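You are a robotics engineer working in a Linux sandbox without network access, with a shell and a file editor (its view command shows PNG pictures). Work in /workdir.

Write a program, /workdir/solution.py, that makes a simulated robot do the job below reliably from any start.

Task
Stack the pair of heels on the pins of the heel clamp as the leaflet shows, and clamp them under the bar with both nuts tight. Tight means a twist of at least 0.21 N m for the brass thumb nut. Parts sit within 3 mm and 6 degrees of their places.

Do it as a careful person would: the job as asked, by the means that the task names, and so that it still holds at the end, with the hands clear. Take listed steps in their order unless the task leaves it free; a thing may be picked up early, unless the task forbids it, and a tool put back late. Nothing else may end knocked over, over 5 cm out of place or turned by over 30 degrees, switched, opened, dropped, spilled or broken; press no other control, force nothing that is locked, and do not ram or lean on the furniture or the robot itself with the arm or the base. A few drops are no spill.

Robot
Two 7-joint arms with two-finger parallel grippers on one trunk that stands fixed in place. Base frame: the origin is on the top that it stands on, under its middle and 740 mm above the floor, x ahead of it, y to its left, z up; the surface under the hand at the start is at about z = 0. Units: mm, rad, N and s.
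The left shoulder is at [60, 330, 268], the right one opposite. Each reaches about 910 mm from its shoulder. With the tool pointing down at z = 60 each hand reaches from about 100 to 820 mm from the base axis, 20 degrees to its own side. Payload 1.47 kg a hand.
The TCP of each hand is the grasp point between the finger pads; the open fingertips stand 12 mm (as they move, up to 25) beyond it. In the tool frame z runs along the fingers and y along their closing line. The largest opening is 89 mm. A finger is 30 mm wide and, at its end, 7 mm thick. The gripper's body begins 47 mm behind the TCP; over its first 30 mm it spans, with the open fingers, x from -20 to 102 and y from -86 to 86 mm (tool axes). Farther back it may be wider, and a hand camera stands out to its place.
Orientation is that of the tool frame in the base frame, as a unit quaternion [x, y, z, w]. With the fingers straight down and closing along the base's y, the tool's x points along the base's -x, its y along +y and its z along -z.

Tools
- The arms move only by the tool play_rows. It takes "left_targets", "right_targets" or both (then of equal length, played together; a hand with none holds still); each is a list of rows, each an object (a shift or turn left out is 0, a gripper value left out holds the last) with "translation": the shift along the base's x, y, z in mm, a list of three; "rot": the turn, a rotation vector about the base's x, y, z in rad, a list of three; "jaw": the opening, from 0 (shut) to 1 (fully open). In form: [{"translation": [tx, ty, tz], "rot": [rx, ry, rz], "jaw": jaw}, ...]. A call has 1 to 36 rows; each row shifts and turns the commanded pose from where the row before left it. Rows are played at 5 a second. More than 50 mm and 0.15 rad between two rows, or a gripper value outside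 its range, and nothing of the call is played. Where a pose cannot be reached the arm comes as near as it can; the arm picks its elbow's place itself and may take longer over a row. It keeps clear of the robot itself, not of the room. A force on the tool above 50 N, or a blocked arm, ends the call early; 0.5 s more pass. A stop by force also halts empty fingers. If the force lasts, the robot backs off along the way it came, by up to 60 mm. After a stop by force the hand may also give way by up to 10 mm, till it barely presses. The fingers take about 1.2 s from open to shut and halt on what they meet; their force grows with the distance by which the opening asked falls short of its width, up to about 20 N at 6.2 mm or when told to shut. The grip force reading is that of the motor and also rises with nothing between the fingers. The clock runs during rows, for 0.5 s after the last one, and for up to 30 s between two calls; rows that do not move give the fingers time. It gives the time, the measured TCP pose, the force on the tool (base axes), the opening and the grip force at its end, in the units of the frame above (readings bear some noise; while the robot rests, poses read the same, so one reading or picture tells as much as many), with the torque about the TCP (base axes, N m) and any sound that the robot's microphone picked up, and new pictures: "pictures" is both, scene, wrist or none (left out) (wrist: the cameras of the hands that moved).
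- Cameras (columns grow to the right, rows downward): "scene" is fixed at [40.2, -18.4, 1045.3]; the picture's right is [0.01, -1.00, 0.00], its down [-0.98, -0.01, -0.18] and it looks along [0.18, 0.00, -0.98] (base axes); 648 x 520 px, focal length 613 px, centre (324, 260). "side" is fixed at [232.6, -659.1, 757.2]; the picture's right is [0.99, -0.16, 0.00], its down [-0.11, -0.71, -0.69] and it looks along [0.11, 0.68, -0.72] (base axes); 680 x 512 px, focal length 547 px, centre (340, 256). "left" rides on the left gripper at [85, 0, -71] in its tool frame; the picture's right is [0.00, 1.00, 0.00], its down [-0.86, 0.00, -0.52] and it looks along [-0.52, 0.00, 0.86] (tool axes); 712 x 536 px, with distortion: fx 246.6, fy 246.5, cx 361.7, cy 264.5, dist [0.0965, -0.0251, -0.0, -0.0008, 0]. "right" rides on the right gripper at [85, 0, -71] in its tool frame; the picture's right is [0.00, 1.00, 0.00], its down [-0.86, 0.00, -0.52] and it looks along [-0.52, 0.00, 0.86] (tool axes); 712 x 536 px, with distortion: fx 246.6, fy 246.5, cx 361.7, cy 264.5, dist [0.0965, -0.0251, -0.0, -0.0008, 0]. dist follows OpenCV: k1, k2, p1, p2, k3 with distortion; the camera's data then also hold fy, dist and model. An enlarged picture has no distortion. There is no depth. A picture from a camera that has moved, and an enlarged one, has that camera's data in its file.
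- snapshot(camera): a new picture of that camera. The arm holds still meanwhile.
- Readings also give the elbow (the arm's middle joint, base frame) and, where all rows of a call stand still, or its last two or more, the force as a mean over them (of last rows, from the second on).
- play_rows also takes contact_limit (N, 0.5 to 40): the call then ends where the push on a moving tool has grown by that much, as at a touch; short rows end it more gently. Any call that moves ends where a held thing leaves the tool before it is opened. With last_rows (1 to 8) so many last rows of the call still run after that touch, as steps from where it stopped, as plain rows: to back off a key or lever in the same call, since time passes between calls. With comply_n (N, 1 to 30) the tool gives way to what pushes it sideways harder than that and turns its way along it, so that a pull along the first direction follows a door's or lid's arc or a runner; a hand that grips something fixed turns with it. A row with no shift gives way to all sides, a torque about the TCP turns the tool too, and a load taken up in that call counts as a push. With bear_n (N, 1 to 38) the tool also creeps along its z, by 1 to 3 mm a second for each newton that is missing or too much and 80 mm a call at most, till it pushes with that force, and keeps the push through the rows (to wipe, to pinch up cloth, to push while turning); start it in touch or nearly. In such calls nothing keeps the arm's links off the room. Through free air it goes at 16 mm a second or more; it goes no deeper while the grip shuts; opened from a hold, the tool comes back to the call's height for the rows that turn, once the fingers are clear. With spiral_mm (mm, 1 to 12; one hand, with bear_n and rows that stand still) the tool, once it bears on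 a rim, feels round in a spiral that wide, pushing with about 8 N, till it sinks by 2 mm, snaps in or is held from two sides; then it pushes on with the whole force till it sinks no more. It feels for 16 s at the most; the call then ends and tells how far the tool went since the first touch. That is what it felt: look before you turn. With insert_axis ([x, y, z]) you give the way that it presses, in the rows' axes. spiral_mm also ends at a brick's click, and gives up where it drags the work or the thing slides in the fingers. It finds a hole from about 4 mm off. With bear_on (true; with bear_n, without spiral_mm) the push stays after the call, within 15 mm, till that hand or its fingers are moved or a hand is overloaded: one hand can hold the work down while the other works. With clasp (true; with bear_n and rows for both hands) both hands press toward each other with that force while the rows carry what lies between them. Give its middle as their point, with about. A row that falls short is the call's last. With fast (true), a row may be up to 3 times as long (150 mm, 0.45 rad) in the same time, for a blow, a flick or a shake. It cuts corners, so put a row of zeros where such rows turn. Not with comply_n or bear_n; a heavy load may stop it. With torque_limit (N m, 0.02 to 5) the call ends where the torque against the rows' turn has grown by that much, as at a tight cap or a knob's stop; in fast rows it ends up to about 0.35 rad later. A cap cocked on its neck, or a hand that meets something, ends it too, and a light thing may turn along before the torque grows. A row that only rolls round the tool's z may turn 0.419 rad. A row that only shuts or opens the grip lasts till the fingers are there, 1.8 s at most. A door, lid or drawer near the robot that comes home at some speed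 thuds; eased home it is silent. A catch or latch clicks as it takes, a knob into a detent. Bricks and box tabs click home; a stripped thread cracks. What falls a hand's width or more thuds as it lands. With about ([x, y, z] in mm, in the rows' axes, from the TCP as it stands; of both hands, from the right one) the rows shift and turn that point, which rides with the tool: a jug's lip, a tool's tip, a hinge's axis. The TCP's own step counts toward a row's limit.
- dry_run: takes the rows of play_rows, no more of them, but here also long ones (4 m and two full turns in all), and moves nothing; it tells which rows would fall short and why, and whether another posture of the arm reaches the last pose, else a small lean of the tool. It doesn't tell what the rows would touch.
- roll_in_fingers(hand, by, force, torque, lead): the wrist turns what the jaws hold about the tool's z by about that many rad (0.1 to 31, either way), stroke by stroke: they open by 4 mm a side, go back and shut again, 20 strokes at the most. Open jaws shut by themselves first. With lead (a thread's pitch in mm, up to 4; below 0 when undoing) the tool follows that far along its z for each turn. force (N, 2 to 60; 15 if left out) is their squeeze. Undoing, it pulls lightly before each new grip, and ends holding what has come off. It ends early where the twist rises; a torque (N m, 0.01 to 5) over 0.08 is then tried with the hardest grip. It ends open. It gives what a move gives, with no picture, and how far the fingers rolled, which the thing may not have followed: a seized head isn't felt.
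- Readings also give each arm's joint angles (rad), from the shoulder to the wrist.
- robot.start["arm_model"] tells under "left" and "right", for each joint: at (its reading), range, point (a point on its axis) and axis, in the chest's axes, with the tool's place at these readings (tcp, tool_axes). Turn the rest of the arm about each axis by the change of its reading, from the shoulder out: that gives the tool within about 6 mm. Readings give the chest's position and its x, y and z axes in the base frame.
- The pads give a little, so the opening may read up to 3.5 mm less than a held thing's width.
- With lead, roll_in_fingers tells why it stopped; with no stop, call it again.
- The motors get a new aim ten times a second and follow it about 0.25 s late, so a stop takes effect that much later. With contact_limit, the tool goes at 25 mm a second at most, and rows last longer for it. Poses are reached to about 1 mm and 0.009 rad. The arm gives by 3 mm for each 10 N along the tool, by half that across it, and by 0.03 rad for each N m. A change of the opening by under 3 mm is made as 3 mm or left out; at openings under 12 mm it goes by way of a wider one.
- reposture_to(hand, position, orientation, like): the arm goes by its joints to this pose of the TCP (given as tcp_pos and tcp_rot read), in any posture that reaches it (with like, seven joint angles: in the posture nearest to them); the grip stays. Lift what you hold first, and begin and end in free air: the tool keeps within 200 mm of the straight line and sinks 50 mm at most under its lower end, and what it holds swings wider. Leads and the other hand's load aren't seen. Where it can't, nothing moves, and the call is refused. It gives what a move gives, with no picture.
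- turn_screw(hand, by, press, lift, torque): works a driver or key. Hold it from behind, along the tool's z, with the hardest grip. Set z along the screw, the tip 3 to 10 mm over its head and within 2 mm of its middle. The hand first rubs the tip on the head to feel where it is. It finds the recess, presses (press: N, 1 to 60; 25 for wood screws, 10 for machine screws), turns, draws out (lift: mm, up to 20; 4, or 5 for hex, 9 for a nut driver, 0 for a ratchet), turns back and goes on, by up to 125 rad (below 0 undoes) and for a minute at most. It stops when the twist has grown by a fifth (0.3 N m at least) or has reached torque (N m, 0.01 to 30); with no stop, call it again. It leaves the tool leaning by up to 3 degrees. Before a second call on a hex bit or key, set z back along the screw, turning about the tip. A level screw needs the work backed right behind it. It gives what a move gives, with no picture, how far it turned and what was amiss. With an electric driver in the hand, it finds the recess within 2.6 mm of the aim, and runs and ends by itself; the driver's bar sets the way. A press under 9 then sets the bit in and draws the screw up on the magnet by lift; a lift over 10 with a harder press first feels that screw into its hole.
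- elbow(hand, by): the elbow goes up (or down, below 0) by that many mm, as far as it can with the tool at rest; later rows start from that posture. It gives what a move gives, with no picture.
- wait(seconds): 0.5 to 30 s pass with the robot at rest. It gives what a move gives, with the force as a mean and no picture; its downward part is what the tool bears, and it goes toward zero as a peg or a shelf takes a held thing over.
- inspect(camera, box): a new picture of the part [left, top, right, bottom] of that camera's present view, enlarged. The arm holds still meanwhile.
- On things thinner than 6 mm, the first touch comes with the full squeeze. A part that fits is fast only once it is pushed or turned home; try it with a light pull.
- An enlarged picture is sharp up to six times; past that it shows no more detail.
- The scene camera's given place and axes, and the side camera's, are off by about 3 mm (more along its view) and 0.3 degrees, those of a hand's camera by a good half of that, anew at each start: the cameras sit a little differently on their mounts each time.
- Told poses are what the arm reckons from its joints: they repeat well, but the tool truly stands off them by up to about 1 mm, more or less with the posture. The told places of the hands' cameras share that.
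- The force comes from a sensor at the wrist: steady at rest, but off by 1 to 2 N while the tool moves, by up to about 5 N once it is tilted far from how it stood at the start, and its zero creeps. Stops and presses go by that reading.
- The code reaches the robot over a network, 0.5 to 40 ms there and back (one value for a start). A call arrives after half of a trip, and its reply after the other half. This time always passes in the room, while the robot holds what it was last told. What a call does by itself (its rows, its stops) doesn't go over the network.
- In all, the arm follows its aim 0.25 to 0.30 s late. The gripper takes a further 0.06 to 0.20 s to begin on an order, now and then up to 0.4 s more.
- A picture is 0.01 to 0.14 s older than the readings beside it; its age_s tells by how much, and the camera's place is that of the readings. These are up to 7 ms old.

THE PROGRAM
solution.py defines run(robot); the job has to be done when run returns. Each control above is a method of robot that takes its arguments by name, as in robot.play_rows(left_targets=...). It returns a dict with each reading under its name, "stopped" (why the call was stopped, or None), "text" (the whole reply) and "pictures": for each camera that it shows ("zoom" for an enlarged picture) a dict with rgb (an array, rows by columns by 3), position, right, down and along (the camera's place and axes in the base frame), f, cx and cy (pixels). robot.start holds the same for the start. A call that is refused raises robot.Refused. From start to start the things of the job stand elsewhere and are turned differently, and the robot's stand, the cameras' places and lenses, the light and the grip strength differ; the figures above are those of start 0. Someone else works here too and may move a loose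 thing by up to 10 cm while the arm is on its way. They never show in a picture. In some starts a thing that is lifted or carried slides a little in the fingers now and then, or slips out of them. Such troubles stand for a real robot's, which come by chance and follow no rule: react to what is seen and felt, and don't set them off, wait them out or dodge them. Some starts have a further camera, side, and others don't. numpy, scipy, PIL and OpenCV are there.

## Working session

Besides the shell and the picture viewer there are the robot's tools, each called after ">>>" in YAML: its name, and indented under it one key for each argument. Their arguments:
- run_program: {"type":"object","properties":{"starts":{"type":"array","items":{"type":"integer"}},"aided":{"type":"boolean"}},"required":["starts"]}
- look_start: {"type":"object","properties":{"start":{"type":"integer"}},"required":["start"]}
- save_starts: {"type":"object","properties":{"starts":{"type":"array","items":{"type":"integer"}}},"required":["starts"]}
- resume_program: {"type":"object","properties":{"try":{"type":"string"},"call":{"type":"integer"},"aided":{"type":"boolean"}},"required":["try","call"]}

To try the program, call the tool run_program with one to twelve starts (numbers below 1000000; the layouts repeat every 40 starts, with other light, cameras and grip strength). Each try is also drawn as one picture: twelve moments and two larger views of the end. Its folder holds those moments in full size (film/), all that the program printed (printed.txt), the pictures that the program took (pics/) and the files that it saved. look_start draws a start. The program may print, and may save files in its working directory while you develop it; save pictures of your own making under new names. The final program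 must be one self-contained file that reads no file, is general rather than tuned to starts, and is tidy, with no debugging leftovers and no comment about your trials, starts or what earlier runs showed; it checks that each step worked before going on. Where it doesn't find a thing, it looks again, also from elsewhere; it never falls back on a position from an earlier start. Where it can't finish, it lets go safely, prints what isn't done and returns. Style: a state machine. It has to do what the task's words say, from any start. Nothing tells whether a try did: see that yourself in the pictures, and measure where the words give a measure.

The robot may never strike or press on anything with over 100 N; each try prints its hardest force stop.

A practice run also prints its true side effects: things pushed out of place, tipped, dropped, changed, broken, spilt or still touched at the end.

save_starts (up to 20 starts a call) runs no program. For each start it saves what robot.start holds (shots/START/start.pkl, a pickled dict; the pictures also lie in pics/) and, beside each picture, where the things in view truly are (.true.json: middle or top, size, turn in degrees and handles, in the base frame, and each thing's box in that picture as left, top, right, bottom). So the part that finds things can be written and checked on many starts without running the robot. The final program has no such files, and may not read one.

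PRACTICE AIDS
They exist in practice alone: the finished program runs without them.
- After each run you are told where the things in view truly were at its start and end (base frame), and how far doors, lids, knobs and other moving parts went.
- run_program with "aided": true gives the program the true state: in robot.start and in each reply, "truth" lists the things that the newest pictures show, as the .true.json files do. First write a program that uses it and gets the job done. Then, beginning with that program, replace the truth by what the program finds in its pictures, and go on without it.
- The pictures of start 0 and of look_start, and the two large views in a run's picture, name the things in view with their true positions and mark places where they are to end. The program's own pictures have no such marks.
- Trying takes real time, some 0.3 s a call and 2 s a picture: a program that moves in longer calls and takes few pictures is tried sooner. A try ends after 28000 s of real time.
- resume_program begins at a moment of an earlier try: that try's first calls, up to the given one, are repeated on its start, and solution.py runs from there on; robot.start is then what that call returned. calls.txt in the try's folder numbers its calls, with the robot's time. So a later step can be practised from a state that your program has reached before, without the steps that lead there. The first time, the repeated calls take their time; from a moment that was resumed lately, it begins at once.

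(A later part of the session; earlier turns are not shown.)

```bash
cd /workdir && cat src/f_arms.py src/h_grips.py
```

```text
# --------------------------------------------------------------------------- the robot

class Setback(Exception):
    """A step did not go as it should have."""


# Upper arm upright, forearm raised, and the shoulder's bulge turned to the back.
PARKED = np.array([1.2, 0.0, -1.25, 1.3, 0.0, 2.35, 0.0])


def pointing_down(position, heading=0.0, lean=0.0):
    """A tool pose with the camera toward a heading, leaning about the fingers' closing line."""
    return pose(position, rotation(UP * heading) @ np.diag([1.0, -1.0, -1.0]) @ rotation((0, lean, 0)))


class Arms:
    """The robot's controls and cameras in terms of poses."""

    def __init__(self, robot):
        self.robot = robot
        self.readings = dict(robot.start)
        self.room = Room()
        self.room.take_in(np.vstack(arm_capsules("left", self.joints("left"))), 60.0)
        self.loads = {}         # by hand: the kind of part that it holds, and that part's pose in the tool frame
        self.aims = {hand: self.tool(hand) for hand in HANDS}
        self.lenses = {camera: View(picture, inverse(self.mount(camera)) @ camera_pose(picture))
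                       for camera, picture in robot.start["pictures"].items()}      # each in the frame of its mount

    def call(self, control, **arguments):
        try:
            reply = getattr(self.robot, control)(**arguments)
        except self.robot.Refused as refusal:
            raise Setback(f"{control} was refused: {refusal}") from refusal
        self.readings.update(reply)
        return reply

    def tool(self, hand):
        return pose(self.readings[hand + "_tcp_pos"], Rotation.from_quat(self.readings[hand + "_tcp_rot"]).as_matrix())

    def mount(self, camera):
        return self.tool(camera) if camera in HANDS else np.eye(4)

    def joints(self, hand):
        return np.array(self.readings[hand + "_joint angles"], float)

    def opening(self, hand):
        return float(self.readings[hand + "_opening"])

    def force(self, hand):
        return np.array(self.readings[hand + "_wrist_force"], float)

    def twist(self, hand):
        """The torque about the upright axis; above 0 where something resists a clockwise turn."""
        return float(self.readings[hand + "_torque"][2])

    def rows(self, hand, poses, opening=None):
        rows = [{"translation": (two[:3, 3] - one[:3, 3]).tolist(), "rot": rotation_vector(two @ inverse(one)).tolist()}
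                for one, two in zip([self.aims[hand]] + poses, poses)]
        return rows if opening is None else [dict(row, jaw=float(np.clip(opening / FULL_OPENING, 0, 1))) for row in rows]

    def reaches(self, hand, poses):
        """Whether the robot itself finds that it can run straight through poses."""
        return "short" not in self.call("dry_run", **{hand + "_targets": self.rows(hand, poses)})["text"]

    def play(self, hand, poses, opening=None, **limits):
        """Run the tool through poses, one a row.  Gives why it stopped early, or None."""
        for first in range(0, len(poses), 36):
            batch = poses[first:first + 36]
            stopped = self.call("play_rows", **{hand + "_targets": self.rows(hand, batch, opening)}, **limits)["stopped"]
            strayed = not is_near(self.tool(hand), batch[-1], 5.0, 0.06)
            self.aims[hand] = self.tool(hand) if stopped or strayed else batch[-1]
            if stopped or strayed:
                return stopped or "out of reach"
        return None

    def move(self, hand, target, step=25.0, opening=None):
        """Go straight through free air."""
        stopped = self.play(hand, between(self.aims[hand], target, step, 0.12), opening)
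        if stopped:
            raise Setback(f"the {hand} hand did not get where it should ({stopped})")

    def feel(self, hand, target, limit=5.0, step=2.5):
        """Go straight and slowly till a touch.  Gives how far from the target the hand has ended."""
        self.play(hand, between(self.aims[hand], target, step, 0.03), contact_limit=limit)
        return apart(self.tool(hand), target)[0]

    def grip(self, hand, opening):
        self.play(hand, [self.aims[hand]], opening)

    def settle(self, hand):
        """Reckon from where a free hand is, if that is not where it was sent."""
        if not is_near(self.tool(hand), self.aims[hand], 1.5, 0.03):
            self.aims[hand] = self.tool(hand)

    def load_points(self, hand):
        return self.loads[hand][0].points(self.loads[hand][1]) if hand in self.loads else np.zeros((0, 3))

    def load_solids(self):
        return [solid for hand, (kind, held) in self.loads.items()
                for solid in kind.shape.placed_solids(self.tool(hand) @ held)]

    def planner(self, hand, other_joints=PARKED):
        return Planner(hand, self.room, other_joints, self.load_points(hand))

    def can_move(self, hand, target):
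        """Whether the arm can take the tool straight to a pose, clear of the robot and the room."""
        planner, joints = self.planner(hand, self.joints(OTHER[hand])), self.joints(hand)[None]
        for step in between(self.aims[hand], target):
            joints, reached = follow(hand, joints, step)
            if not (reached & in_range(joints) & (planner.clearance(joints) >= LEAST_GAP))[0]:
                return False
        return self.reaches(hand, [target])

    def is_parked(self, hand):
        return np.abs(self.joints(hand) - PARKED).max() < 0.3

    def rise(self, hand):
        """Lift the hand and its load straight up to the height at which they may travel."""
        points = np.vstack([finger_points(self.opening(hand)), self.load_points(hand)])
        lacking = TRAVEL_HEIGHT + 10 - apply(self.tool(hand), points)[:, 2].min()
        if lacking > 5:
            self.move(hand, shifted(self.aims[hand], UP * lacking), 12.0)

    def travel(self, hand, goal):
        """Take an arm to a posture by a clear route."""
        self.rise(hand)
        planner = self.planner(hand, self.joints(OTHER[hand]))
        route = planner.route(self.joints(hand), goal)
        if route is None:
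            raise Setback(f"there is no clear way for the {hand} arm")
        for posture in route:
            for leg in planner.legs(self.joints(hand), posture):
                self.swing(hand, leg)

    def swing(self, hand, goal, halvings=3):
        """Go straight in joint space; a way that the robot refuses is tried in halves."""
        tool = tool_pose(hand, goal)
        try:
            reply = self.call("reposture_to", hand=hand, position=tool[:3, 3].tolist(), like=goal.tolist(),
                              orientation=Rotation.from_matrix(tool[:3, :3]).as_quat().tolist())
        except Setback:
            if not halvings:
                self.room.refused[hand].append(goal)
                raise
            self.swing(hand, (self.joints(hand) + goal) / 2, halvings - 1)
            self.swing(hand, goal, halvings - 1)
            return
        self.aims[hand] = self.tool(hand)
        if reply["stopped"] or apart(self.tool(hand), tool)[0] > 8:
            raise Setback(f"the {hand} arm was stopped on its way ({reply['stopped']})")

    def park(self, hand):
        if not self.is_parked(hand):
            self.travel(hand, PARKED)

    def go(self, hand, posture):
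        """Send one arm to work, with the other out of its way."""
        self.park(OTHER[hand])
        self.travel(hand, posture)

    def viewed(self, camera, picture):
        """A picture just taken, with the robot and the room as what may hide things in it."""
        a, b, radii = [TRUNK_A[:-1]], [TRUNK_B[:-1]], [TRUNK_R[:-1]]
        for hand in HANDS:
            kept = CAPSULE_LINK < (5 if hand == camera else 8)
            for column, values in zip((a, b, radii), (*arm_capsules(hand, self.joints(hand)), CAPSULE_R)):
                column.append(values[kept])
        mount, solids = self.mount(camera), list(self.room.solids)
        if camera in HANDS:
            solids += [solid.placed(mount) for solid in finger_solids(self.opening(camera))]
        capsules = [np.concatenate(column) for column in (a, b, radii)]
        return View(picture, mount @ self.lenses[camera].frame, solids, capsules)

    def look(self, camera, points):
        """An enlarged picture of some points."""
        lens = self.lenses[camera]
        places = np.clip(lens.project(apply(inverse(self.mount(camera)), points)), 0, lens.size)
        low, high = places.min(0), places.max(0)
        size = lens.size * np.clip(((high - low + 10) / lens.size).max(), 1 / 6, 1)
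        corner = np.clip((low + high - size) / 2, 0, lens.size - size)
        box = [int(value) for value in (*corner, *(corner + size))]
        return self.viewed(camera, self.call("inspect", camera=camera, box=box)["pictures"]["zoom"])

    def calibrate(self, hand):
        """Find how a hand's camera sits on its mount, from where it sees the open fingertips."""
        if self.opening(hand) < FULL_OPENING - 1:
            self.grip(hand, FULL_OPENING)
        tool = self.tool(hand)
        view = self.look(hand, apply(tool, FINGERTIPS.edges[:, 0] * 1.15))
        view.solids = []
        found = fit(FINGERTIPS, tool, view, (2.5, 2.5, 2.5, 0.002, 0.002, 0.003), 5.0)
        if found.support > 0.7:
            self.lenses[hand].frame[:3, 3] -= apply(inverse(tool), found.frame[:3, 3])
        return found.support > 0.7


# --------------------------------------------------------------------------- grips

TIP_GAP = 1.5           # the fingertips stay this far above what a part lies on
RELEASE = 8.0           # the fingers open by this much to let go
MOST_TILT = 0.45        # a part that leans more has to be set upright first
HOVER = 100.0           # from this far off a part is examined
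NUT_GRIP_WIDTH = 2 * WHEEL_RADIUS * np.cos(np.pi / 12)
WHEEL_MIDDLE = np.array([0.0, 0.0, (HUB_HEIGHT + NUT_HEIGHT) / 2])
BODY_POINTS = np.vstack([box_points((-36, -55, -120), (36, 55, -46)), box_points((-70, -20, -118), (-60, 20, -78)),
                         box_points((70, -22, -95), (110, 22, -60))])


@dataclass
class Grip:
    held: np.ndarray    # the part's pose in the tool frame
    width: float
    cost: float

    def tool(self, frame):
        """The tool's pose with the part at a pose."""
        return frame @ inverse(self.held)


def grip_at(middle, heading, lean, slide, width, cost, floor):
    """A grip about a point of a part, as deep as it may be without going below a floor."""
    tool = pointing_down(middle, heading, lean) @ pose((slide, 0, 0))
    height = apply(tool, finger_points(width))[:, 2].min() - floor
    return Grip(inverse(tool @ pose((0, 0, (TIP_GAP - height) / tool[2, 2]))), width, cost)


def upright_grips(kind, floor=0.0, steep=False):
    """The grips on a part that lies the right way up, the best first; steep ones serve only to move it aside."""
    if kind is NUT:
        lines = [(WHEEL_MIDDLE, heading, NUT_GRIP_WIDTH, 0.0) for heading in (np.arange(12) + 0.5) * np.pi / 6]
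        stances = ((0.2, 0, 1.2), (0.35, 2, 2.2), (0.5, 4, 3.5))
    elif kind is BAR:
        offsets = ((8, 0.0), (25, 1.5), (-15, 2.0)) + steep * ((55, 3.0), (-55, 3.0), (80, 4.0), (-80, 4.0), (105, 5.0), (-105, 5.0))
        lines = [((side * offset, 0, BAR_HEIGHT / 2), heading, BAR_WIDTH, cost)
                 for heading, side in ((0, 1), (np.pi, -1)) for offset, cost in offsets]
        stances = ((0.17, 0, 1.5), (0.35, 0, 3.0))
    else:
        length, width = (kind.high - kind.low)[1::-1]
        lines = [((0, kind.middle[1], LAYER / 2), heading, length, 0.0) for heading in (0, np.pi)]
        lines += [((0, -2, LAYER / 2), heading, width, 0.7) for heading in (np.pi / 2, -np.pi / 2)]
        stances = ((0, 7, 0.9), (0.17, 5, 1.5), (0.35, 7, 3.0), (0.5, 9, 4.5)) + steep * ((0.65, 10, 5.0), (0.8, 10, 6.0))
    stances = [(0, 0, 0.0)] + [(way * lean, way * slide, cost) for way in (1, -1) for lean, slide, cost in stances]
    grips = [grip_at(middle, heading, lean, slide, width, cost + more, floor)
             for middle, heading, width, cost in lines for lean, slide, more in stances]
    return sorted(grips, key=lambda grip: grip.cost)


def righting_grips(frame):
    """The grips across the wheel of a nut that has fallen over."""
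    middle, heading = apply(frame, WHEEL_MIDDLE), np.arctan2(frame[1, 2], frame[0, 2])
    depth, grips = 6.0 - tip_depth(NUT_GRIP_WIDTH), []
    for turn, lean, slide in itertools.product((0, np.pi), (0.0, 0.2, 0.35, 0.5, 0.65, -0.2), (0, 5, -5)):
        tool = pointing_down(middle, heading + turn, lean if turn else -lean) @ pose((slide, 0, depth))
        for roll in (0.0, 0.22, -0.22):
            held = inverse(turned(tool, frame[:3, 2] * roll, middle)) @ frame
            grips.append(Grip(held, NUT_GRIP_WIDTH, abs(lean) + abs(slide) / 10 + 4 * abs(roll)))
    return grips


def hand_is_clear(tool, openings, solids):
    """Whether the gripper has room at a pose, at each opening and on its last stretch there."""
    fingers = np.vstack([finger_points(opening) for opening in openings])
    fingers = apply(tool, np.vstack([fingers, fingers - 12 * UP]))
    body = apply(tool, BODY_POINTS)
    return (fingers[:, 2].min() > -0.5 and body[:, 2].min() > 15
            and all(solid.gap(fingers, 2.5).min() > -0.5 and solid.gap(body).min() > 8 for solid in solids))


def widest_margin(tool, grip, margins, solids):
    """The first of some margins by which the fingers have room to stand wider than a grip, or None."""
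    return next((margin for margin in margins if hand_is_clear(tool, (grip.width, grip.width + margin), solids)), None)


def carrying_pose(kind, grip, tool):
    """The pose straight above a tool pose at which the hand and its part clear everything on the bench."""
    points = apply(tool, np.vstack([finger_points(grip.width), kind.points(grip.held)]))
    return shifted(tool, UP * max(TRAVEL_HEIGHT + 12 - points[:, 2].min(), 20.0))


def departure(kind, grip, tool):
    """The poses by which a hand leaves with a part: up off what it lies on, then back along the fingers."""
    lifted = shifted(tool, UP * 10)
    return [lifted, lifted @ pose(UP * (carrying_pose(kind, grip, tool) - lifted)[2, 3] / tool[2, 2])]


def levelled(frame, about):
    """A frame turned upright by the shortest way."""
    return turned(frame, unit(np.cross(frame[:3, 2], UP)) * tilt_of(frame), about)


def resting_goals(part, grip, spots):
    """Costs and poses for setting a part down on one of some spots (cost, place, turn).

    A nut rights itself from a small tilt; from a greater one it sinks onto its hub and its wheel."""
    goals = []
    level = grip.tool(levelled(part.frame, part.middle))
    lean = np.arccos(np.clip(-level[2, 2], -1, 1))
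    for (cost, spot, turn), tilt in itertools.product(spots, (0.0, 0.2, 0.35, 0.5, 0.85, 1.05)):
        if tilt == 0 or (part.kind is NUT and tilt < lean):
            tool = turned(level, unit(np.cross(UP, level[:3, 2])) * tilt, part.middle)
            tool = turned(tool, UP * turn, part.middle)
            frame = tool @ grip.held
            lowest = part.kind.shape.corners(frame)[:, 2].min()
            drop = max(lowest + 1 - apply(tool, finger_points(grip.width))[:, 2].min(), 0.0)
            foot = np.r_[apply(frame, part.kind.middle)[:2], lowest - drop]
            goals.append((cost + 6 * tilt + drop / 2, shifted(frame, spot - foot)))
    return sorted(goals, key=lambda goal: goal[0])


@dataclass
class Placing:
    """How a hand brings a part that it holds down to a goal."""
    goal: np.ndarray
    opening: float
    run: Run
    cost: float


def plan_placing(room, hand, kind, grip, goals, solids, near, budget=np.inf):
    """The cheapest way to one of some goals (pairs of a cost and a pose of the part), or None."""
    planner, best = Planner(hand, room, PARKED, kind.points(grip.held)), None
    for cost, goal in goals:
        tool = grip.tool(goal)
        margin = widest_margin(tool, grip, (RELEASE, 4.0), solids) if cost + 0.4 < budget else None
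        if margin is not None:
            cost += (RELEASE - margin) / 8
            run = planner.run([carrying_pose(kind, grip, tool), tool], near)
            if run is not None and cost + run.cost < budget:
                best, budget = Placing(goal, grip.width + margin, run, cost + run.cost), min(cost + run.cost, cost + 1.2)
    return best


@dataclass
class Plan:
    """How a hand takes up a part so that it can bring it to a goal."""
    hand: str
    grip: Grip
    opening: float
    run: Run
    cost: float


def plan_transfer(arms, part, grips, goals, solids):
    """The cheapest plan that takes a part by one of some grips to one of goals(grip), or None."""
    best = None
    for grip, hand in itertools.product(sorted(grips, key=lambda grip: grip.cost), HANDS):
        cost = grip.cost + (0.0 if arms.is_parked(OTHER[hand]) else 0.6)
        budget = np.inf if best is None else best.cost
        if cost + 0.9 > budget or any(by == hand and is_near(grip.held, held, 2.0, 0.08) for by, held in part.failed_grips):
            continue
        tool = grip.tool(part.frame)
        margin = widest_margin(tool, grip, (14, 10, 7), solids)
        if margin is None:
            continue
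        run = Planner(hand, arms.room, PARKED).run([tool @ pose(-HOVER * UP), tool, *departure(part.kind, grip, tool)],
                                                   None if arms.is_parked(hand) else arms.joints(hand))
        if run is None:
            continue
        cost += run.cost + (14 - margin) / 6
        placing = plan_placing(arms.room, hand, part.kind, grip, goals(grip), solids, run.last, budget - cost)
        if placing is not None:
            best = Plan(hand, grip, grip.width + margin, run, cost + placing.cost)
    return best


@dataclass
class Stroke:
    """How a hand turns a nut: clockwise from a yaw through an angle, beginning in a posture above it."""
    hand: str
    grip: Grip
    yaw: float
    angle: float
    posture: np.ndarray
    cost: float

    def tool(self, nut, height=0.0):
        """The tool's pose at the stroke's beginning, with the nut at a pose."""
        return self.grip.tool(flat_pose(*nut[:3, 3] + UP * height, self.yaw))


def plan_stroke(arms, hand, seat):
    """The best stroke of a hand for a nut on its way down to a seat, or None."""
    planner, best = arms.planner(hand), None
    angles = np.arange(19) * np.pi / 12
    lengths = np.arange(3, len(angles), 3)      # whole eighths of a turn
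    for grip in upright_grips(NUT, floor=1.5):
        if abs(wrap(np.arctan2(*grip.held[0, 1::-1]) - angles[1])) > 0.1:
            continue
        if best is not None and best.cost < grip.cost + 1.5:
            break
        for yaw in np.arange(12) * np.pi / 6:
            tools = [grip.tool(flat_pose(*seat[:3, 3], yaw - angle)) for angle in angles]
            costs, ways, gaps = planner.runs([shifted(tools[0], UP * 60), shifted(tools[0], UP * 30)] + tools)
            totals = grip.cost + costs[:, None] + crowding(gaps[:, 2 + lengths] - 2) + 4 / angles[lengths]
            if totals.size and totals.min() < (99 if best is None else best.cost):
                way, length = np.unravel_index(totals.argmin(), totals.shape)
                best = Stroke(hand, grip, yaw, angles[lengths[length]], ways[way, 0], totals.min())
    return best
```

```bash
cd /workdir && cat src/i_bench.py src/g_find.py src/z_run.py && cat dev/rec.py dev/st.py dev/sf.py dev/resume.py
```

```text
# --------------------------------------------------------------------------- the bench

STATIONS = tuple(flat_pose(side * STATION_X, 0, PLATE_TOP) for side in (1, -1))

# The leaflet's steps in their order: what goes on, and its seats in the clamp's frame.
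STEPS = (*((kind, [shifted(station, UP * LAYER * layer) for station in STATIONS])
           for layer, kind in enumerate(HEELS)),
         (BAR, [flat_pose(0, 0, POST_TOP)]),
         (NUT, [flat_pose(side * STUD_X, 0, POST_TOP + BAR_HEIGHT) for side in (1, -1)]))


def surroundings(kind, frame, margin):
    return apply(frame, box_points(kind.low - margin * np.array([1, 1, 0.3]), kind.high + margin * np.array([1, 1, 0.3])))


def turned_like(kind, frame, model):
    """Of the poses in which a thing looks the same, the one that is turned most like a model."""
    period = {BAR: np.pi, NUT: np.pi / 6}.get(kind, 2 * np.pi)
    turn = yaw_of(inverse(frame) @ model)
    return frame @ flat_pose(0, 0, 0, turn - wrap(turn, period))


def best_fit(kind, guesses, view, spread, solids, axes=np.eye(3), enough=0.9):
    """The best of the fits from some guesses; a fit that is borne out well enough ends the search."""
    best = Fit(guesses[0])
    for guess in guesses:
        found = fit(kind.shape, guess, view, spread, 5.0, solids, axes)
        found = fit(kind.shape, found.frame, view, spread, 2.0, solids, axes)
        best = max(best, found, key=lambda one: one.support)
        if best.support > enough:
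            break
    return best


def measured(thing, view, solids):
    """A fit of a thing that lies about where it was sighted, level or propped up on something."""
    kind, frame, middle = thing.kind, thing.frame, thing.middle
    if kind not in PARTS:
        return best_fit(kind, [frame], view, (8, 8, 1.5, 0.004, 0.004, 0.05), solids)
    spread = (6, 6, 6, 0.15, 0.15, 0.15)
    if kind is NUT:
        guesses = [guess for model, count in ((NUT, 3), (FALLEN_NUT, 16))
                   for _, guess in search(view, model, middle, 14, 0.9, middle[2] - 14, count)[:count]]
        frame = best_fit(kind, [frame] + guesses, view, spread, solids).frame
        guesses = [frame @ flat_pose(0, 0, 0, way * np.pi / 18) for way in (1, -1)]
    else:
        tilts = [side * 0.1 * frame[:3, 1] for side in (1, -1)] if kind is BAR else np.c_[circle(0.22, count=6), np.zeros(6)]
        guesses = [turned(levelled(frame, middle), tilt, middle) for tilt in (np.zeros(3), *tilts)]
    return best_fit(kind, [frame] + guesses, view, spread, solids)


class Bench:
    """What is known to lie on the bench and to sit on the clamp."""

    def __init__(self, arms):
        self.arms = arms
        self.things = []
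        self.mounted = []       # (kind, seat) of each part on the clamp
        self.middle = -130.0    # the y of the work place, in front of the leaflet

    def sighted(self, *kinds):
        return [thing for thing in self.things if thing.kind in kinds]

    @property
    def clamp(self):
        return self.sighted(CLAMP)[0]

    def count_mounted(self, kind):
        return sum(mounted is kind for mounted, _ in self.mounted)

    def missing(self, kind):
        return kind.count - len(self.sighted(kind)) - self.count_mounted(kind)

    def next_step(self):
        """The first kind of part that still has open seats, and those seats."""
        for kind, seats in STEPS:
            seats = [seat for seat in seats if not any(seat is taken for _, taken in self.mounted)]
            if seats:
                return kind, seats
        return None, []

    def seat_of(self, part):
        """The open seat that a part sits on (a nut: anywhere on the thread above it), or None."""
        for seat in self.next_step()[1]:
            offset = inverse(self.clamp.frame @ seat) @ turned_like(part.kind, part.frame, self.clamp.frame)
            if part.kind is NUT:
                offset = flat_pose(0, 0, -np.clip(offset[2, 3], 0, THREAD_TOP - seat[2, 3])) @ offset
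                offset = offset @ flat_pose(0, 0, 0, -yaw_of(offset))
            if is_near(offset, np.eye(4), 2.2, 0.07):
                return seat
        return None

    def mount(self, part, seat):
        self.things.remove(part)
        self.mounted.append((part.kind, seat))

    def assembly(self):
        """The clamp's shape with what is mounted on it."""
        shape = Shape().add(CLAMP.shape, np.eye(4), 1.0)
        for kind, seat in self.mounted:
            shape.add(kind.shape, seat, 0.0 if kind is NUT else 0.4)
        return shape

    def solids(self, *left_out):
        solids = []
        for thing in self.things:
            if thing not in left_out:
                solids += self.assembly().placed_solids(thing.frame) if thing.kind is CLAMP else thing.solids()
        return solids

    def screens(self, *left_out):
        """The solids that may hide something."""
        return self.solids(*left_out, *self.sighted(*BOARDS)) + self.arms.load_solids()

    def model(self, kind):
        """A kind of thing as it looks by now."""
        return replace(CLAMP, shape=self.assembly()) if kind is CLAMP else kind

    def is_new(self, one):
        """Whether a sighting is not just a known thing seen again, or seen as something else."""
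        if one.kind not in PARTS:
            return all(norm(one.middle - two.middle) > 100 for two in self.sighted(CLAMP, *BOARDS))
        solids = [solid for part in self.sighted(*PARTS) for solid in part.solids()]
        for clamp, (kind, seat) in itertools.product(self.sighted(CLAMP), self.mounted):
            solids += kind.shape.placed_solids(clamp.frame @ seat)
        return (all(solid.gap(one.middle) > 0 for solid in solids)
                and all(norm(one.middle - two.middle) > 20 for two in self.sighted(one.kind)))

    def is_mark(self, one):
        """Whether a sighting is one of the heel marks on the clamp's plate, taken for a lift."""
        return one.kind is WIDE and any(is_near(one.frame, clamp.frame @ station, 30.0, 0.15) and self.seat_of(one) is None
                                        for clamp in self.sighted(CLAMP) for station in STATIONS)

    def measure(self, camera, thing):
        """Bring a thing's pose up to date from a close picture.  Gives whether the picture bears it out."""
        view = self.arms.look(camera, surroundings(thing.kind, thing.frame, 15))
        screens = self.screens(thing)
        found = measured(replace(thing, kind=self.model(thing.kind)), view, screens)
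        if found.support < thing.kind.proof or found.seen < 0.4:
            return False
        if thing.kind in HEELS and tint_share(view, thing.kind, found.frame, screens) < 0.4:
            return False
        thing.frame, thing.score = turned_like(thing.kind, found.frame, thing.frame), found.support
        return True

    def raise_onto_support(self, part, eye):
        """A far picture tells the distance poorly: a part that seems sunk into what it lies on is nearer."""
        corners = part.kind.shape.corners(part.frame)
        floors = np.zeros(len(corners))
        for board in self.sighted(*BOARDS):
            floors[(np.abs(apply(inverse(board.frame), corners)) < board.kind.high - 4)[:, :2].all(1)] = LAYER
        ray = eye - part.middle
        part.frame = shifted(part.frame, ray / ray[2] * max((floors - corners[:, 2]).max(), 0.0))

    def scan(self, camera, low, high, kinds=(CLAMP, *BOARDS, *PARTS), heights=(0.0,)):
        """Look over a part of the bench for missing things, and then closely at each that seems to be there."""
        view = self.arms.look(camera, box_points((*low, 0), (*high, 0)))
        for kind in filter(self.missing, kinds):
            least = 0.55 if kind in BOARDS else 0.42
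            for one in sightings_in(view, self.model(kind), low, high, self.screens(), heights)[:kind.count + 2]:
                one.kind = kind
                if self.missing(kind) and one.score > least and self.is_new(one):
                    if self.measure(camera, one) and self.is_new(one):
                        self.things.append(one)
                        if kind in PARTS:
                            self.raise_onto_support(one, view.eye)
                    self.things = [thing for thing in self.things if not self.is_mark(thing)]
        self.arms.room.take_in(np.array([thing.middle for thing in self.things] + [np.zeros(3)]), 200.0)

    def overlook(self, place, height, headings):
        """Bring a hand's camera over a place, from the first heading that allows it.  Gives that hand, or None."""
        arms = self.arms
        hands = list(arms.loads) or HANDS
        for back, heading in itertools.product((0, 70, 140), headings):
            tool = pointing_down((*place + back * np.array([np.cos(heading), np.sin(heading)]), height), heading)
            runs = {hand: arms.planner(hand).run([tool], arms.joints(hand)) for hand in hands}
            costs = {hand: run.cost + 0.5 * arms.is_parked(hand) for hand, run in runs.items() if run}
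            if costs:
                hand = min(costs, key=costs.get)
                arms.go(hand, runs[hand].first)
                return hand
        return None

    def survey(self, offsets=(-290, 0, 290), x=320.0, headings=(0.0, 0.6, -0.6)):
        """Bring a camera over one stretch of the bench after another; yields the camera and the stretch."""
        for y in self.middle + np.array(offsets):
            hand = self.overlook(np.array([x, y]), 300.0, headings)
            if hand is not None:
                yield hand, (x - 270, y - 200), (x + 180, y + 200)

    def outlooks(self, place):
        """Like survey: first about a place, if one is given, and then over all the bench from other sides."""
        if place is not None:
            for turn in (0.0, 1.3, -1.3):
                hand = self.overlook(place, 230.0, turn + np.array([0.0, 0.5, -0.5]))
                if hand is not None:
                    yield hand, place - 150, place + 150
        yield from self.survey((150, -150, -450, 400), 260.0)
        for hand in HANDS:
            if hand not in self.arms.loads:
                self.arms.park(hand)
        for camera, y, x in itertools.product(sorted(set(self.arms.lenses) - set(HANDS)), (-300, 0, 300, -600), (350, 50)):
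            yield camera, (x - 150, self.middle + y - 150), (x + 150, self.middle + y + 150)
        yield from self.survey((-290, 0, 290), 300.0, (1.2, -1.2, 0.6, -0.6))

    def locate_clamp(self, camera):
        """Bring the clamp's pose up to date from a close picture.  Gives whether the picture bears it out."""
        view = self.arms.look(camera, surroundings(CLAMP, self.clamp.frame, 5))
        found = fit(self.assembly(), self.clamp.frame, view, (3, 3, 1.5, 0.003, 0.003, 0.02), 3.0,
                    self.screens(self.clamp))
        if found.support < CLAMP.proof or found.seen < 0.4:
            return False
        self.clamp.frame = found.frame
        return True

    def free_spots(self, part):
        """Costs, places and turns at which a part has room about it, on the bench or on a board."""
        spots = np.array(list(itertools.product(np.arange(180, 400, 20.0), self.middle + np.arange(-320, 321, 20.0), [4.0])))
        from_robot = np.min([norm(spots[:, :2] - (60, y)) for y in (-330, 0, 330)], 0)
        outline = (part.kind.points(levelled(part.frame, part.middle)) - part.middle) * (1, 1, 0)
        solids, chosen = self.solids(part, *self.sighted(*BOARDS)) + self.arms.room.solids, []
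        for turn in (0, 0.8, -0.8, 1.6, -1.6, np.pi):
            points = spots[:, None] + outline @ rotation(UP * turn).T
            room = np.min([solid.gap(points + UP * height).min(1) for solid in solids for height in (0, 8)], 0)
            places = spots * (1, 1, 0)
            for board in self.sighted(*BOARDS):
                gaps = (np.abs(apply(inverse(board.frame), points)) - board.kind.high)[..., :2].max(2)
                on_board = gaps.max(1) < 0
                room = np.minimum(room, np.where(on_board, 99, gaps.min(1)))
                places[on_board, 2] = LAYER
            costs = (norm(spots - part.middle) / 400 + abs(turn) / 4 + np.maximum(240 - from_robot, 0) / 30
                     + np.maximum(40 - room, 0) / 20 + 99 * (room < 18))
            for _ in range(3):
                best = costs.argmin()
                if costs[best] < 99:
                    chosen.append((costs[best], places[best], turn))
                costs = costs + 99 * (norm(spots - spots[best]) < 70)
        return chosen


# --------------------------------------------------------------------------- finding things

@dataclass(eq=False)
class Sighting:
    kind: Kind
    frame: np.ndarray
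    score: float
    failed_grips: list = field(default_factory=list)

    @property
    def middle(self):
        return apply(self.frame, self.kind.middle)

    def solids(self):
        return self.kind.shape.placed_solids(self.frame)


def tint_share(view, kind, frame, solids=()):
    """The share of a thing's face that has its kind's colour."""
    points = kind.middle + (kind.high - kind.low) * 0.28 * np.random.default_rng(0).uniform(-1, 1, (40, 3))
    points = apply(frame, points)
    shown = view.shows(points, solids)
    return kind.tint(view.colours(points[None, shown])).mean() if shown.sum() >= 10 else 0.0


def sightings_near(view, kind, centre, radius, solids=(), height=0.0):
    """The things of a kind that a picture seems to show about a place, the likeliest first."""
    found = []
    cell = max(kind.cell, view.pixel_size(np.r_[centre[:2], 0]))
    guesses = search(view, kind, centre, radius, cell, height)
    spread = (6, 6, 5 if kind in PARTS else 1.5, kind.lean, kind.lean, 0.2)
    for score, guess in guesses[:4]:
        if score < 0.55 * guesses[0][0] or (kind in PARTS and tint_share(view, kind, guess, solids) < 0.4):
            continue
        result = fit(kind.shape, guess, view, spread, 2.5 * cell, solids)
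        found.append(Sighting(kind, result.frame, result.support * min(1.0, 0.35 + result.seen)))
    if kind is NUT:     # however it lies, it shows as a patch of brass
        found += [Sighting(kind, guess, score - 0.15) for score, guess in search(view, FALLEN_NUT, centre, radius, cell, height)]
    return distinct(found)


def distinct(sightings):
    """The sightings by their scores, without those that a better one accounts for."""
    kept = []
    for one in sorted(sightings, key=lambda sighting: -sighting.score):
        if all(norm((one.middle - two.middle)[:2]) > min(one.kind.radius, two.kind.radius) for two in kept):
            kept.append(one)
    return kept


def sightings_in(view, kind, low, high, solids=(), heights=(0.0,)):
    """The things of a kind that a picture seems to show in a part of the bench."""
    radius = 75.0 if kind.radius < 50 else 150.0
    counts = np.ceil((np.array(high) - low) / (2 * radius)).astype(int)
    tiles = itertools.product(*(a + (np.arange(n) + 0.5) * (b - a) / n for a, b, n in zip(low, high, counts)))
    return distinct([one for tile, height in itertools.product(tiles, heights)
                     for one in sightings_near(view, kind, np.array(tile), radius, solids, height)])


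def run(robot):
    Job(robot).run()


import pickle as _pk, time as _tm, traceback as _tb
np.set_printoptions(precision=2,suppress=True,linewidth=170)
_LOG=open('log.txt','w')
def P(*a): print(*a,file=_LOG,flush=True)
def show(f): return np.r_[f[:3,3],np.degrees(yaw_of(f)),np.degrees(tilt_of(f))]
_N=[0];_C=[0]
_viewed=Arms.viewed
def _rec(self,camera,picture):
    v=_viewed(self,camera,picture);_N[0]+=1;v.n=_N[0]
    pic=dict(picture);pic['rgb']=cv2.imencode('.png',pic['rgb'])[1]
    _pk.dump(dict(camera=camera,pic=pic,frame=v.frame,solids=[(s.outline,s.bottom,s.top,s.frame) for s in v.solids],capsules=v.capsules,tool=self.tool(camera) if camera in HANDS else None,opening=self.opening(camera) if camera in HANDS else None),open(f'v{v.n:03d}.pkl','wb'))
    return v
Arms.viewed=_rec
_call=Arms.call
def _lcall(self,control,**a):
    try: r=_call(self,control,**a)
    except Setback as e:
        P('   refused',e);raise
    if control!='dry_run':_C[0]+=1
    if control=='inspect':return r
    h=a.get('hand') or ('left' if 'left_targets' in a else 'right')
    if control=='dry_run':
        if 'short' in r['text']:P('   dry',r['text'][:200])
        return r
    rows=a.get(h+'_targets');R=self.readings
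    extra={k:(round(v,3) if isinstance(v,float) else v) for k,v in a.items() if k not in('left_targets','right_targets','hand','position','like','orientation')}
    d=''
    if rows: d=f"n{len(rows)} d{np.sum([x.get('translation',[0,0,0]) for x in rows],0)} r{np.degrees(np.sum([x.get('rot',[0,0,0]) for x in rows],0)).round(1)}"+(f" jaw{rows[-1]['jaw']*89:.0f}" if 'jaw' in rows[-1] else '')
    snd=[l for l in r['text'].split('\n') if not l.startswith(('left_','right_','chest','time_s','truth')) and 'joints allow' not in l]
    P(f"   c{_C[0]} t{R['time_s']} {control[:4]} {h[0]} {d} {extra or ''} -> {R[h+'_tcp_pos']} F{R[h+'_wrist_force']} T{R[h+'_torque']} o{R[h+'_opening']} g{R[h+'_finger_force']}",' | '.join(snd)[:330])
    return r
Arms.call=_lcall
_FITS=[]
def _wrapfit(name):
    f=globals()[name]
    def g(kind,guesses,view,*a,**k):
        r=f(kind,guesses,view,*a,**k);views=[view];P(f'   fit {kind.name} v{[v.n for v in views]} {show(r.frame)} sup{r.support:.2f} seen{r.seen:.2f} moved{r.frame[:3,3]-guesses[0][:3,3]} {np.degrees(apart(r.frame,guesses[0])[1]):.1f}')
        _FITS.append((kind.name,[v.n for v in views],guesses[0],r.frame,r.support));_pk.dump(_FITS,open('fits.pkl','wb'))
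        return r
    globals()[name]=g
_wrapfit('best_fit')
_fit=fit
def fit(shape,guess,view,*a,**k):
    r=_fit(shape,guess,view,*a,**k);views=[view]
    if not any(shape is K.shape for K in (CLAMP,*BOARDS,*PARTS)):
        P(f'   fit {"fingers" if shape is FINGERTIPS else "assembly"} v{[v.n for v in views]} {show(r.frame)} sup{r.support:.2f} seen{r.seen:.2f} moved{r.frame[:3,3]-guess[:3,3]} {np.degrees(apart(r.frame,guess)[1]):.2f}')
        _FITS.append(('fingers' if shape is FINGERTIPS else 'assembly',[v.n for v in views],guess,r.frame,r.support))
    return r
_NAMED={'kind:'+k.name+str(i):k for i,k in enumerate((CLAMP,*BOARDS,*PARTS))}
_NAMED.update({f'seat{i}{j}':s for i,(k,ss) in enumerate(STEPS) for j,s in enumerate(ss)})
_CLASSES={k:v for k,v in globals().items() if isinstance(v,type) and v.__module__==__name__}
class _Pk(_pk.Pickler):
    def persistent_id(s,o):
        if o is s.robot:return 'robot'
        if isinstance(o,type):return 'class:'+o.__name__ if _CLASSES.get(o.__name__) is o else None
        return next((k for k,v in _NAMED.items() if v is o),None)
class _Un(_pk.Unpickler):
    def persistent_load(s,k): return s.robot if k=='robot' else _CLASSES[k[6:]] if k.startswith('class:') else _NAMED[k]
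def _save(job,name):
    for v in job.arms.lenses.values(): v.levels=None
    job.arms.readings.pop('pictures',None)
    with open(f's{_C[0]:04d}_{name}.pkl','wb') as f:
        p=_Pk(f);p.robot=job.arms.robot;p.dump((job,_C[0]))
def restore(robot,data):
    import io,base64
    u=_Un(io.BytesIO(base64.b64decode(data)));u.robot=robot;job,_C[0]=u.load()
    job.arms.room.__dict__.setdefault('refused',{h:[] for h in HANDS})
    job.__dict__.setdefault('turned',0.0)
    job.arms.loads={h:v for h,v in job.arms.loads.items() if v is not None}
    for c,l in list(job.arms.lenses.items()):
        if isinstance(l,tuple):
            v,m=l;v.frame=inverse(m)@pose(v.__dict__.pop('eye'),v.axes.T);v.frame[:3,3]+=job.arms.camera_shifts.get(c,0);job.arms.lenses[c]=v
    return job
STATE_NAMES='prepare survey search choose examine grasp carry align insert check set_down engage run_down turn_back tighten inspect_work recover finish give_up'.split()
def _wrapstate(name):
    f=getattr(Job,name)
    def g(self,*a):
        t=_tm.process_time();p=self.part
        P(f"== {name} c{_C[0]} t{self.arms.readings['time_s']} cpu{t:.0f}",p and p.kind.name,(f'{self.plan.hand} grip{self.plan.grip.cost:.1f} cost{self.plan.cost:.1f}{" ASIDE"*self.aside}' if name=='examine' else ''))
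        try:_save(self,name)
        except Exception as e:P('save failed',e)
        try:return f(self,*a)
        except Setback as e:
            P('!! Setback',e);raise
    g.__name__=name;setattr(Job,name,g)
for _n in STATE_NAMES:
    if hasattr(Job,_n):_wrapstate(_n)
from vis import *
import core,io
_NAMED={'kind:'+k.name+str(i):k for i,k in enumerate((CLAMP,*BOARDS,*PARTS))}
_NAMED.update({f'seat{i}{j}':s for i,(k,ss) in enumerate(STEPS) for j,s in enumerate(ss)})
class _Un(pickle.Unpickler):
    def persistent_load(s,k): return None if k=='robot' else getattr(core,k[6:]) if k.startswith('class:') else _NAMED[k]
def state(run,call,name='*'):
    f=sorted(glob.glob(f'/workdir/runs/{run}/s{call:04d}_{name}.pkl'))[0]
    job=_Un(open(f,'rb')).load()[0]
    job.arms.room.__dict__.setdefault('refused',{h:[] for h in HANDS})
    job.arms.loads={h:v for h,v in job.arms.loads.items() if v is not None}
    return job
from vis import *
# usage: sf.py run cols n1 n2 ...   draws the logged fit on each view
run=sys.argv[1];F=load(f'runs/{run}/fits.pkl');K={k.name:k for k in (CLAMP,*PARTS)};K['assembly']=CLAMP;ims=[]
for n in sys.argv[3:]:
    v=getview(f'runs/{run}/v{int(n):03d}.pkl');im=v.rgb[:,:,::-1].copy()
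    for name,ns,g,f,s in F:
        if ns[-1]==int(n) and name in K and not n.startswith('0'): draw(v,K[name].shape,f,im)
    cv2.putText(im,n,(5,25),0,.9,(255,255,0),2);ims.append(im)
c=int(sys.argv[2]);w=min(712,1800//c);mont(ims,'view/a.png',c,w,w*3//4)
# usage: resume.py RUN CALL [script]  -> builds solution.py that restores the Job saved at that call
import sys,glob,base64,subprocess
run,call=sys.argv[1],int(sys.argv[2])
f=sorted(glob.glob(f'/workdir/runs/{run}/s{call:04d}_*.pkl'),key=lambda p:__import__('os').path.getmtime(p))[-1];state=f.split(f's{call:04d}_')[1][:-4]
body=open(sys.argv[3]).read() if len(sys.argv)>3 else f"def main(job): job.run(job.{state})\n"
open('/tmp/res.py','w').write(f"\n\n{body}\n\ndef run(robot):\n    job=restore(robot,{base64.b64encode(open(f,'rb').read())!r})\n    main(job)\n")
subprocess.run(['/workdir/build.sh','dev/rec.py','/tmp/res.py']);
t=[l for l in open(f'/workdir/runs/{run}/log.txt') if l.startswith(f'== {state} c{call} ')][-1].split()[3][1:]
print(f,state,'calls at that time:',[l.strip() for l in open(f'/workdir/runs/{run}/calls.txt') if l.split()[1]==t])
```

```bash
cd /workdir && cat src/e_things.py src/b_solid.py
```

```text
# --------------------------------------------------------------------------- the things

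LAYER = 8.0
PLATE_TOP, PIN_TOP, POST_TOP, STUD_TOP = 14.0, 41.8, 46.0, 69.0
THREAD_TOP, PITCH = 64.0, 1.25      # a nut slides over the stud's plain end down to the thread
STATION_X, PIN_X, STUD_X = 44.0, 11.0, 105.0
BAR_HEIGHT, BAR_WIDTH = 10.0, 24.0
NUT_HEIGHT, HUB_HEIGHT, WHEEL_RADIUS, HUB_RADIUS = 17.0, 6.0, 15.0, 8.0
HEEL_BREAST = -24.0


def heel_outline(half_width):
    """A heel from above, about the point between its holes: the round back toward +y."""
    angles = np.linspace(0, np.pi, 25)
    back = np.column_stack([half_width * np.cos(angles), (half_width + 2) * np.sin(angles)])
    corner = np.array([(0, 2), (0.6, 0.6), (2, 0)]) + (0.88 - half_width, HEEL_BREAST)
    return np.vstack([back, corner, corner[::-1] * (-1, 1)])


def lift_shape(half_width):
    shape = Shape().prism(heel_outline(half_width), 0, LAYER)
    for side in (1, -1):
        shape.marking(circle(3.0, (side * PIN_X, 0), 12), LAYER)
    return shape


def tip_shape():
    return Shape().prism(heel_outline(22.0), 0, LAYER - 0.7)


def bar_shape():
    end = np.array([(118, -11.85), (119.85, -10), (119.85, 10), (118, 11.85)])
    shape = Shape(5.0).prism(np.vstack([end, -end]), 0, BAR_HEIGHT)
    for side in (1, -1):
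        shape.marking(circle(4.9, (side * STUD_X, 0), 16), BAR_HEIGHT)
    return shape


def nut_shape():
    star = circle(1.0) * np.tile([WHEEL_RADIUS, 13.85], 12)[:, None]
    shape = Shape().prism(star, HUB_HEIGHT, NUT_HEIGHT, (1.0, 0.5, 1.0), core=circle(14.0))
    shape.prism(circle(HUB_RADIUS), 0, HUB_HEIGHT, (1.0, 1.0, 0.3))
    return shape.marking(circle(4.4, count=16), NUT_HEIGHT).marking(circle(4.4, count=16), 0, -UP)


def clamp_shape():
    shape = Shape(5.0).prism(rectangle(-124.7, 124.7, -44.7, 44.7), 1, PLATE_TOP - 1, (0.2, 0.2, 0.4))
    for side in (1, -1):
        shape.marking(heel_outline(31.0) + (side * STATION_X, 0), PLATE_TOP)
        shape.prism(circle(9.0, (side * STUD_X, 0)), PLATE_TOP, POST_TOP, (0.0, 0.5, 1.0))
        shape.prism(circle(4.0, (side * STUD_X, 0)), POST_TOP, STUD_TOP - 1, (0.0, 0.6, 0.0))
        for pin in (side * STATION_X + PIN_X, side * STATION_X - PIN_X):
            shape.prism(circle(2.5, (pin, 0)), PLATE_TOP, PIN_TOP - 1.5, (0.0, 0.7, 0.0))
            shape.marking(circle(1.35, (pin, 0), 6), PIN_TOP, weight=0.7)
    return shape


def board_shape(length, width):
    return Shape(6.0).prism(rectangle(-length / 2, length / 2, -width / 2, width / 2), 0, LAYER)


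def fingertip_shape():
    """The outline that the open fingertips show to the hand's camera, in the tool frame."""
    shape, face = Shape(1.7), (1.0, 0.0, 0.0)
    for side in (1, -1):
        for start, end in (((15.5, 51.7, 8.7), (15.5, 51.7, -0.3)), ((14.75, 47.5, 11.23), (14.75, 50.8, 11.23)),
                           ((-10.5, 44.5, 11.03), (11.5, 44.5, 11.03)), ((-14.5, 44.5, 8), (-14.5, 44.5, -16))):
            shape.line(np.multiply(start, (1, side, 1)), np.multiply(end, (1, side, 1)), face, face, 1.0, 1.0)
    return shape


def tint(warmth, yellowness, red):
    """A test for colours by their ranges of log(red / green), log(green / blue) and red."""
    def test(colours):
        r, g, b = np.moveaxis(colours + 4.0, -1, 0)
        measures = zip((np.log(r / g), np.log(g / b), r), (warmth, yellowness, red))
        return np.all([(low < measure) & (measure < high) for measure, (low, high) in measures], 0)
    return test


def brass_tint(colours):
    return tint((0.0, 0.6), (0.68, 9), (45, 999))(colours) | tint((-0.08, 0.2), (0.2, 9), (190, 999))(colours) | (colours[..., 0] > 241)


def level_rests(height, period, count):
    return [flat_pose(0, 0, height, yaw) for yaw in np.arange(count) * period / count]


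def tumbled_rests(shape, height, tilts, count):
    """Poses of a shape tipped toward every side, with its lowest point at a height and its middle over the origin."""
    rests = []
    for tilt, heading in itertools.product(tilts, np.arange(count) * 2 * np.pi / count):
        rest = pose(matrix=rotation(UP * heading) @ rotation((0, tilt, 0)))
        corners = shape.corners(rest)
        rests.append(shifted(rest, (*-corners.mean(0)[:2], height - corners[:, 2].min())))
    return rests


@dataclass(eq=False)
class Kind:
    """A kind of thing: how it looks, how it may lie and how many there are."""
    name: str
    shape: Shape
    tint: object
    rests: list
    count: int = 2
    cell: float = 1.6       # the step in which pictures are searched for it
    lean: float = 0.12      # how far it may well lean out of its resting pose
    proof: float = 0.62     # the share of its edges that a close picture has to bear out
    scores: object = edge_scores        # how places in a picture are rated for it

    def __post_init__(self):
        corners = self.shape.corners()
        self.low, self.high = corners.min(0), corners.max(0)
        self.middle = (self.low + self.high) / 2
        self.radius = norm(corners - self.middle).max()

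    def points(self, frame):
        """Points all over the box about a thing at a pose."""
        counts = np.ceil((self.high - self.low) / 60).astype(int) + 1
        return apply(frame, list(itertools.product(*map(np.linspace, self.low, self.high, counts))))

    def squeezed(self, direction, share):
        """The same thing shortened to a share along a direction."""
        squeeze = pose(matrix=np.eye(3) - (1 - share) * np.outer(direction, direction))
        return replace(self, shape=Shape().add(self.shape, squeeze, 1.0))


HEEL_RESTS = level_rests(5.0, 2 * np.pi, 48)
WIDE = Kind("wide lift", lift_shape(29.0), tint((0.04, 0.38), (0.12, 0.56), (40, 999)), HEEL_RESTS)
MEDIUM = Kind("medium lift", lift_shape(26.5), tint((0.5, 1.3), (-0.1, 0.45), (25, 999)), HEEL_RESTS)
NARROW = Kind("narrow lift", lift_shape(24.0), tint((0.25, 0.62), (0.1, 0.6), (25, 190)), HEEL_RESTS)
TIP = Kind("rubber tip", tip_shape(), tint((-0.12, 0.28), (-0.18, 0.24), (0, 90)), HEEL_RESTS)
BAR = Kind("bar", bar_shape(), tint((-0.1, 0.22), (-0.14, 0.23), (40, 999)), level_rests(5.0, np.pi, 90), 1, 2.2, 0.03)
NUT = Kind("thumb nut", nut_shape(), brass_tint, level_rests(5.0, np.pi / 6, 3), cell=1.1)
FALLEN_NUT = replace(NUT, rests=tumbled_rests(NUT.shape, 0.0, (0.8, np.pi / 2), 32), scores=silhouette_scores)
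CLAMP = Kind("clamp", clamp_shape(), tint((-0.6, 0.03), (-0.1, 0.5), (20, 200)), level_rests(0.0, 2 * np.pi, 120),
             1, 2.4, 0.002, 0.48)
BOARDS = tuple(Kind("board", board_shape(*size), None, level_rests(0.0, np.pi, 90), 1, 3.5, 0.002)
               for size in ((250, 180), (260, 150)))
HEELS = (WIDE, MEDIUM, NARROW, TIP)
PARTS = (*HEELS, BAR, NUT)
FINGERTIPS = fingertip_shape()

# The leaflet leans on its stand; its frame lies under the middle of the sheet's lower edge.
LEAFLET_HALF_WIDTH, LEAFLET_DEPTH, LEAFLET_HEIGHT = 210.0, 150.0, 265.0


def leaflet_solid(x, y, half_width=LEAFLET_HALF_WIDTH):
    profile = [(0, 0), (LEAFLET_DEPTH + 45, 0), (LEAFLET_DEPTH + 45, LEAFLET_HEIGHT), (LEAFLET_DEPTH, LEAFLET_HEIGHT)]
    return Solid(profile, -half_width, half_width, pose((x, y, 0), rotation((np.pi / 2, 0, 0))))


def find_leaflet(views):
    """Where the leaflet's lower edge is, from the step from white to darker all round its sheet."""
    slope = unit(np.array([LEAFLET_DEPTH, 0, LEAFLET_HEIGHT]))
    across = np.array([0.0, 1.0, 0.0])
    rim = [(y * across + 2 * slope, slope) for y in np.linspace(-200, 200, 14)]
    rim += [(side * LEAFLET_HALF_WIDTH * across + up * slope, -side * across)
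            for side in (1, -1) for up in np.linspace(10, 200, 10)]
    points, inward = np.moveaxis(np.array(rim), 1, 0)
    places = np.array(list(itertools.product(np.arange(300, 580, 4.0), np.arange(-600, 500, 5.0), [0.0])))
    votes = np.zeros(len(places))
    for view in views:
        inner, outer = (places[:, None] + points + 5 * way * inward for way in (1, -1))
        light, dark = (view.colours(side, 2.0) + 10 for side in (inner, outer))
        white = (light[..., 2] > 0.68 * light.max(-1)) & (light[..., 2] > 100)
        step = np.clip(np.log(light[..., 2] / dark[..., 2]), -0.3, 0.3) / 0.3
        votes += ((np.where(white, step, -0.3) - 0.1) * view.frames(inner) * view.frames(outer)).sum(1)
    return (places[votes.argmax(), :2], votes.max()) if votes.max() > 5 else None


class Solid:
    """A convex prism: an anticlockwise outline between two heights, set in a frame."""

    def __init__(self, outline, bottom, top, frame=np.eye(4)):
        outline = np.asarray(outline, float)
        self.outline, self.bottom, self.top, self.frame = outline, bottom, top, frame
        along = unit(np.roll(outline, -1, 0) - outline)
        sides = np.column_stack([along[:, 1], -along[:, 0], np.zeros(len(outline))])
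        offsets = np.r_[(sides[:, :2] * outline).sum(1), top, -bottom]
        self.normals = np.vstack([sides, UP, -UP]) @ frame[:3, :3].T
        self.offsets = offsets + self.normals @ frame[:3, 3]
        self.corners = apply(frame, [(x, y, z) for z in (bottom, top) for x, y in outline])

    def placed(self, frame):
        return Solid(self.outline, self.bottom, self.top, frame @ self.frame)

    def gap(self, points, widening=0.0):
        """How far points lie outside (a lower bound; below 0 inside), with the outline widened."""
        heights = points @ self.normals.T - self.offsets
        return np.maximum(heights[..., :-2].max(-1) - widening, heights[..., -2:].max(-1))

    def crossed(self, starts, ends, margin=0.0):
        """Which of the segments pass through the solid, grown by a margin."""
        room = self.offsets + margin - starts @ self.normals.T
        rate = (ends - starts) @ self.normals.T
        where = room / np.where(np.abs(rate) < 1e-9, 1e-9, rate)
        enter = np.where(rate <= -1e-9, where, 0.0).max(-1)
        leave = np.where(rate > -1e-9, where, 1.0).min(-1)
        return enter < leave


def circle(radius, centre=(0, 0), count=24):
    angles = np.arange(count) * 2 * np.pi / count
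    return np.column_stack([np.cos(angles), np.sin(angles)]) * radius + centre


def rectangle(x_low, x_high, y_low, y_high):
    return np.array([(x_low, y_low), (x_high, y_low), (x_high, y_high), (x_low, y_high)], float)


def segment_distance(a, b, c, d):
    """Distance between the segments a-b and c-d."""
    u, v, w = b - a, d - c, a - c
    uu, vv, uv, uw, vw = (np.einsum("...k,...k", x, y)
                          for x, y in ((u, u), (v, v), (u, v), (u, w), (v, w)))
    s = np.clip((uv * vw - vv * uw) / (uu * vv - uv * uv + 1e-6), 0, 1)
    t = np.clip((uv * s + vw) / (vv + 1e-6), 0, 1)
    s = np.clip((uv * t - uw) / (uu + 1e-6), 0, 1)
    return norm(w + s[..., None] * u - t[..., None] * v)


# --------------------------------------------------------------------------- the gripper

FULL_OPENING = 89.0


def tip_depth(opening):
    """How far the fingertips stand beyond the TCP; the fingers swing on 55 mm links."""
    return np.sqrt(55.0 ** 2 - (opening / 2 - 9.0) ** 2) - 30.0


def finger_solids(opening):
    """Both fingers with their links and the gripper's body, in the tool frame."""
    half, tip = opening / 2, tip_depth(opening)
    solids = [Solid(rectangle(-28, 28, -55, 55), -120, -46)]
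    for side in (1, -1):
        for half_x, inner, outer, bottom, top in ((15, 0, 7, tip - 42, tip), (10, 0, 15, tip - 50, tip - 10),
                                                  (14, 2, 24, -50, tip - 34), (10, 14, 46, -60, tip - 46)):
            low, high = sorted((side * (half + inner), side * (half + outer)))
            solids.append(Solid(rectangle(-half_x, half_x, low, high), bottom, top))
    return solids


def finger_points(opening):
    """Points on the skin of the fingers, in the tool frame."""
    half, tip = opening / 2, tip_depth(opening)
    rings = ((13, 0, 0), (13, 7, 0), (15, 0, 2), (15, 7, 2), (15, 7, 8), (15, 0, 10), (10, 15, 10), (15, 7, 22),
             (10, 15, 24), (13, 24, 36), (10, 44, 62))
    return np.array([(x, side * (half + out), tip - up) for side in (1, -1) for half_x, out, up in rings
                     for x in np.linspace(-half_x, half_x, 5)])
```

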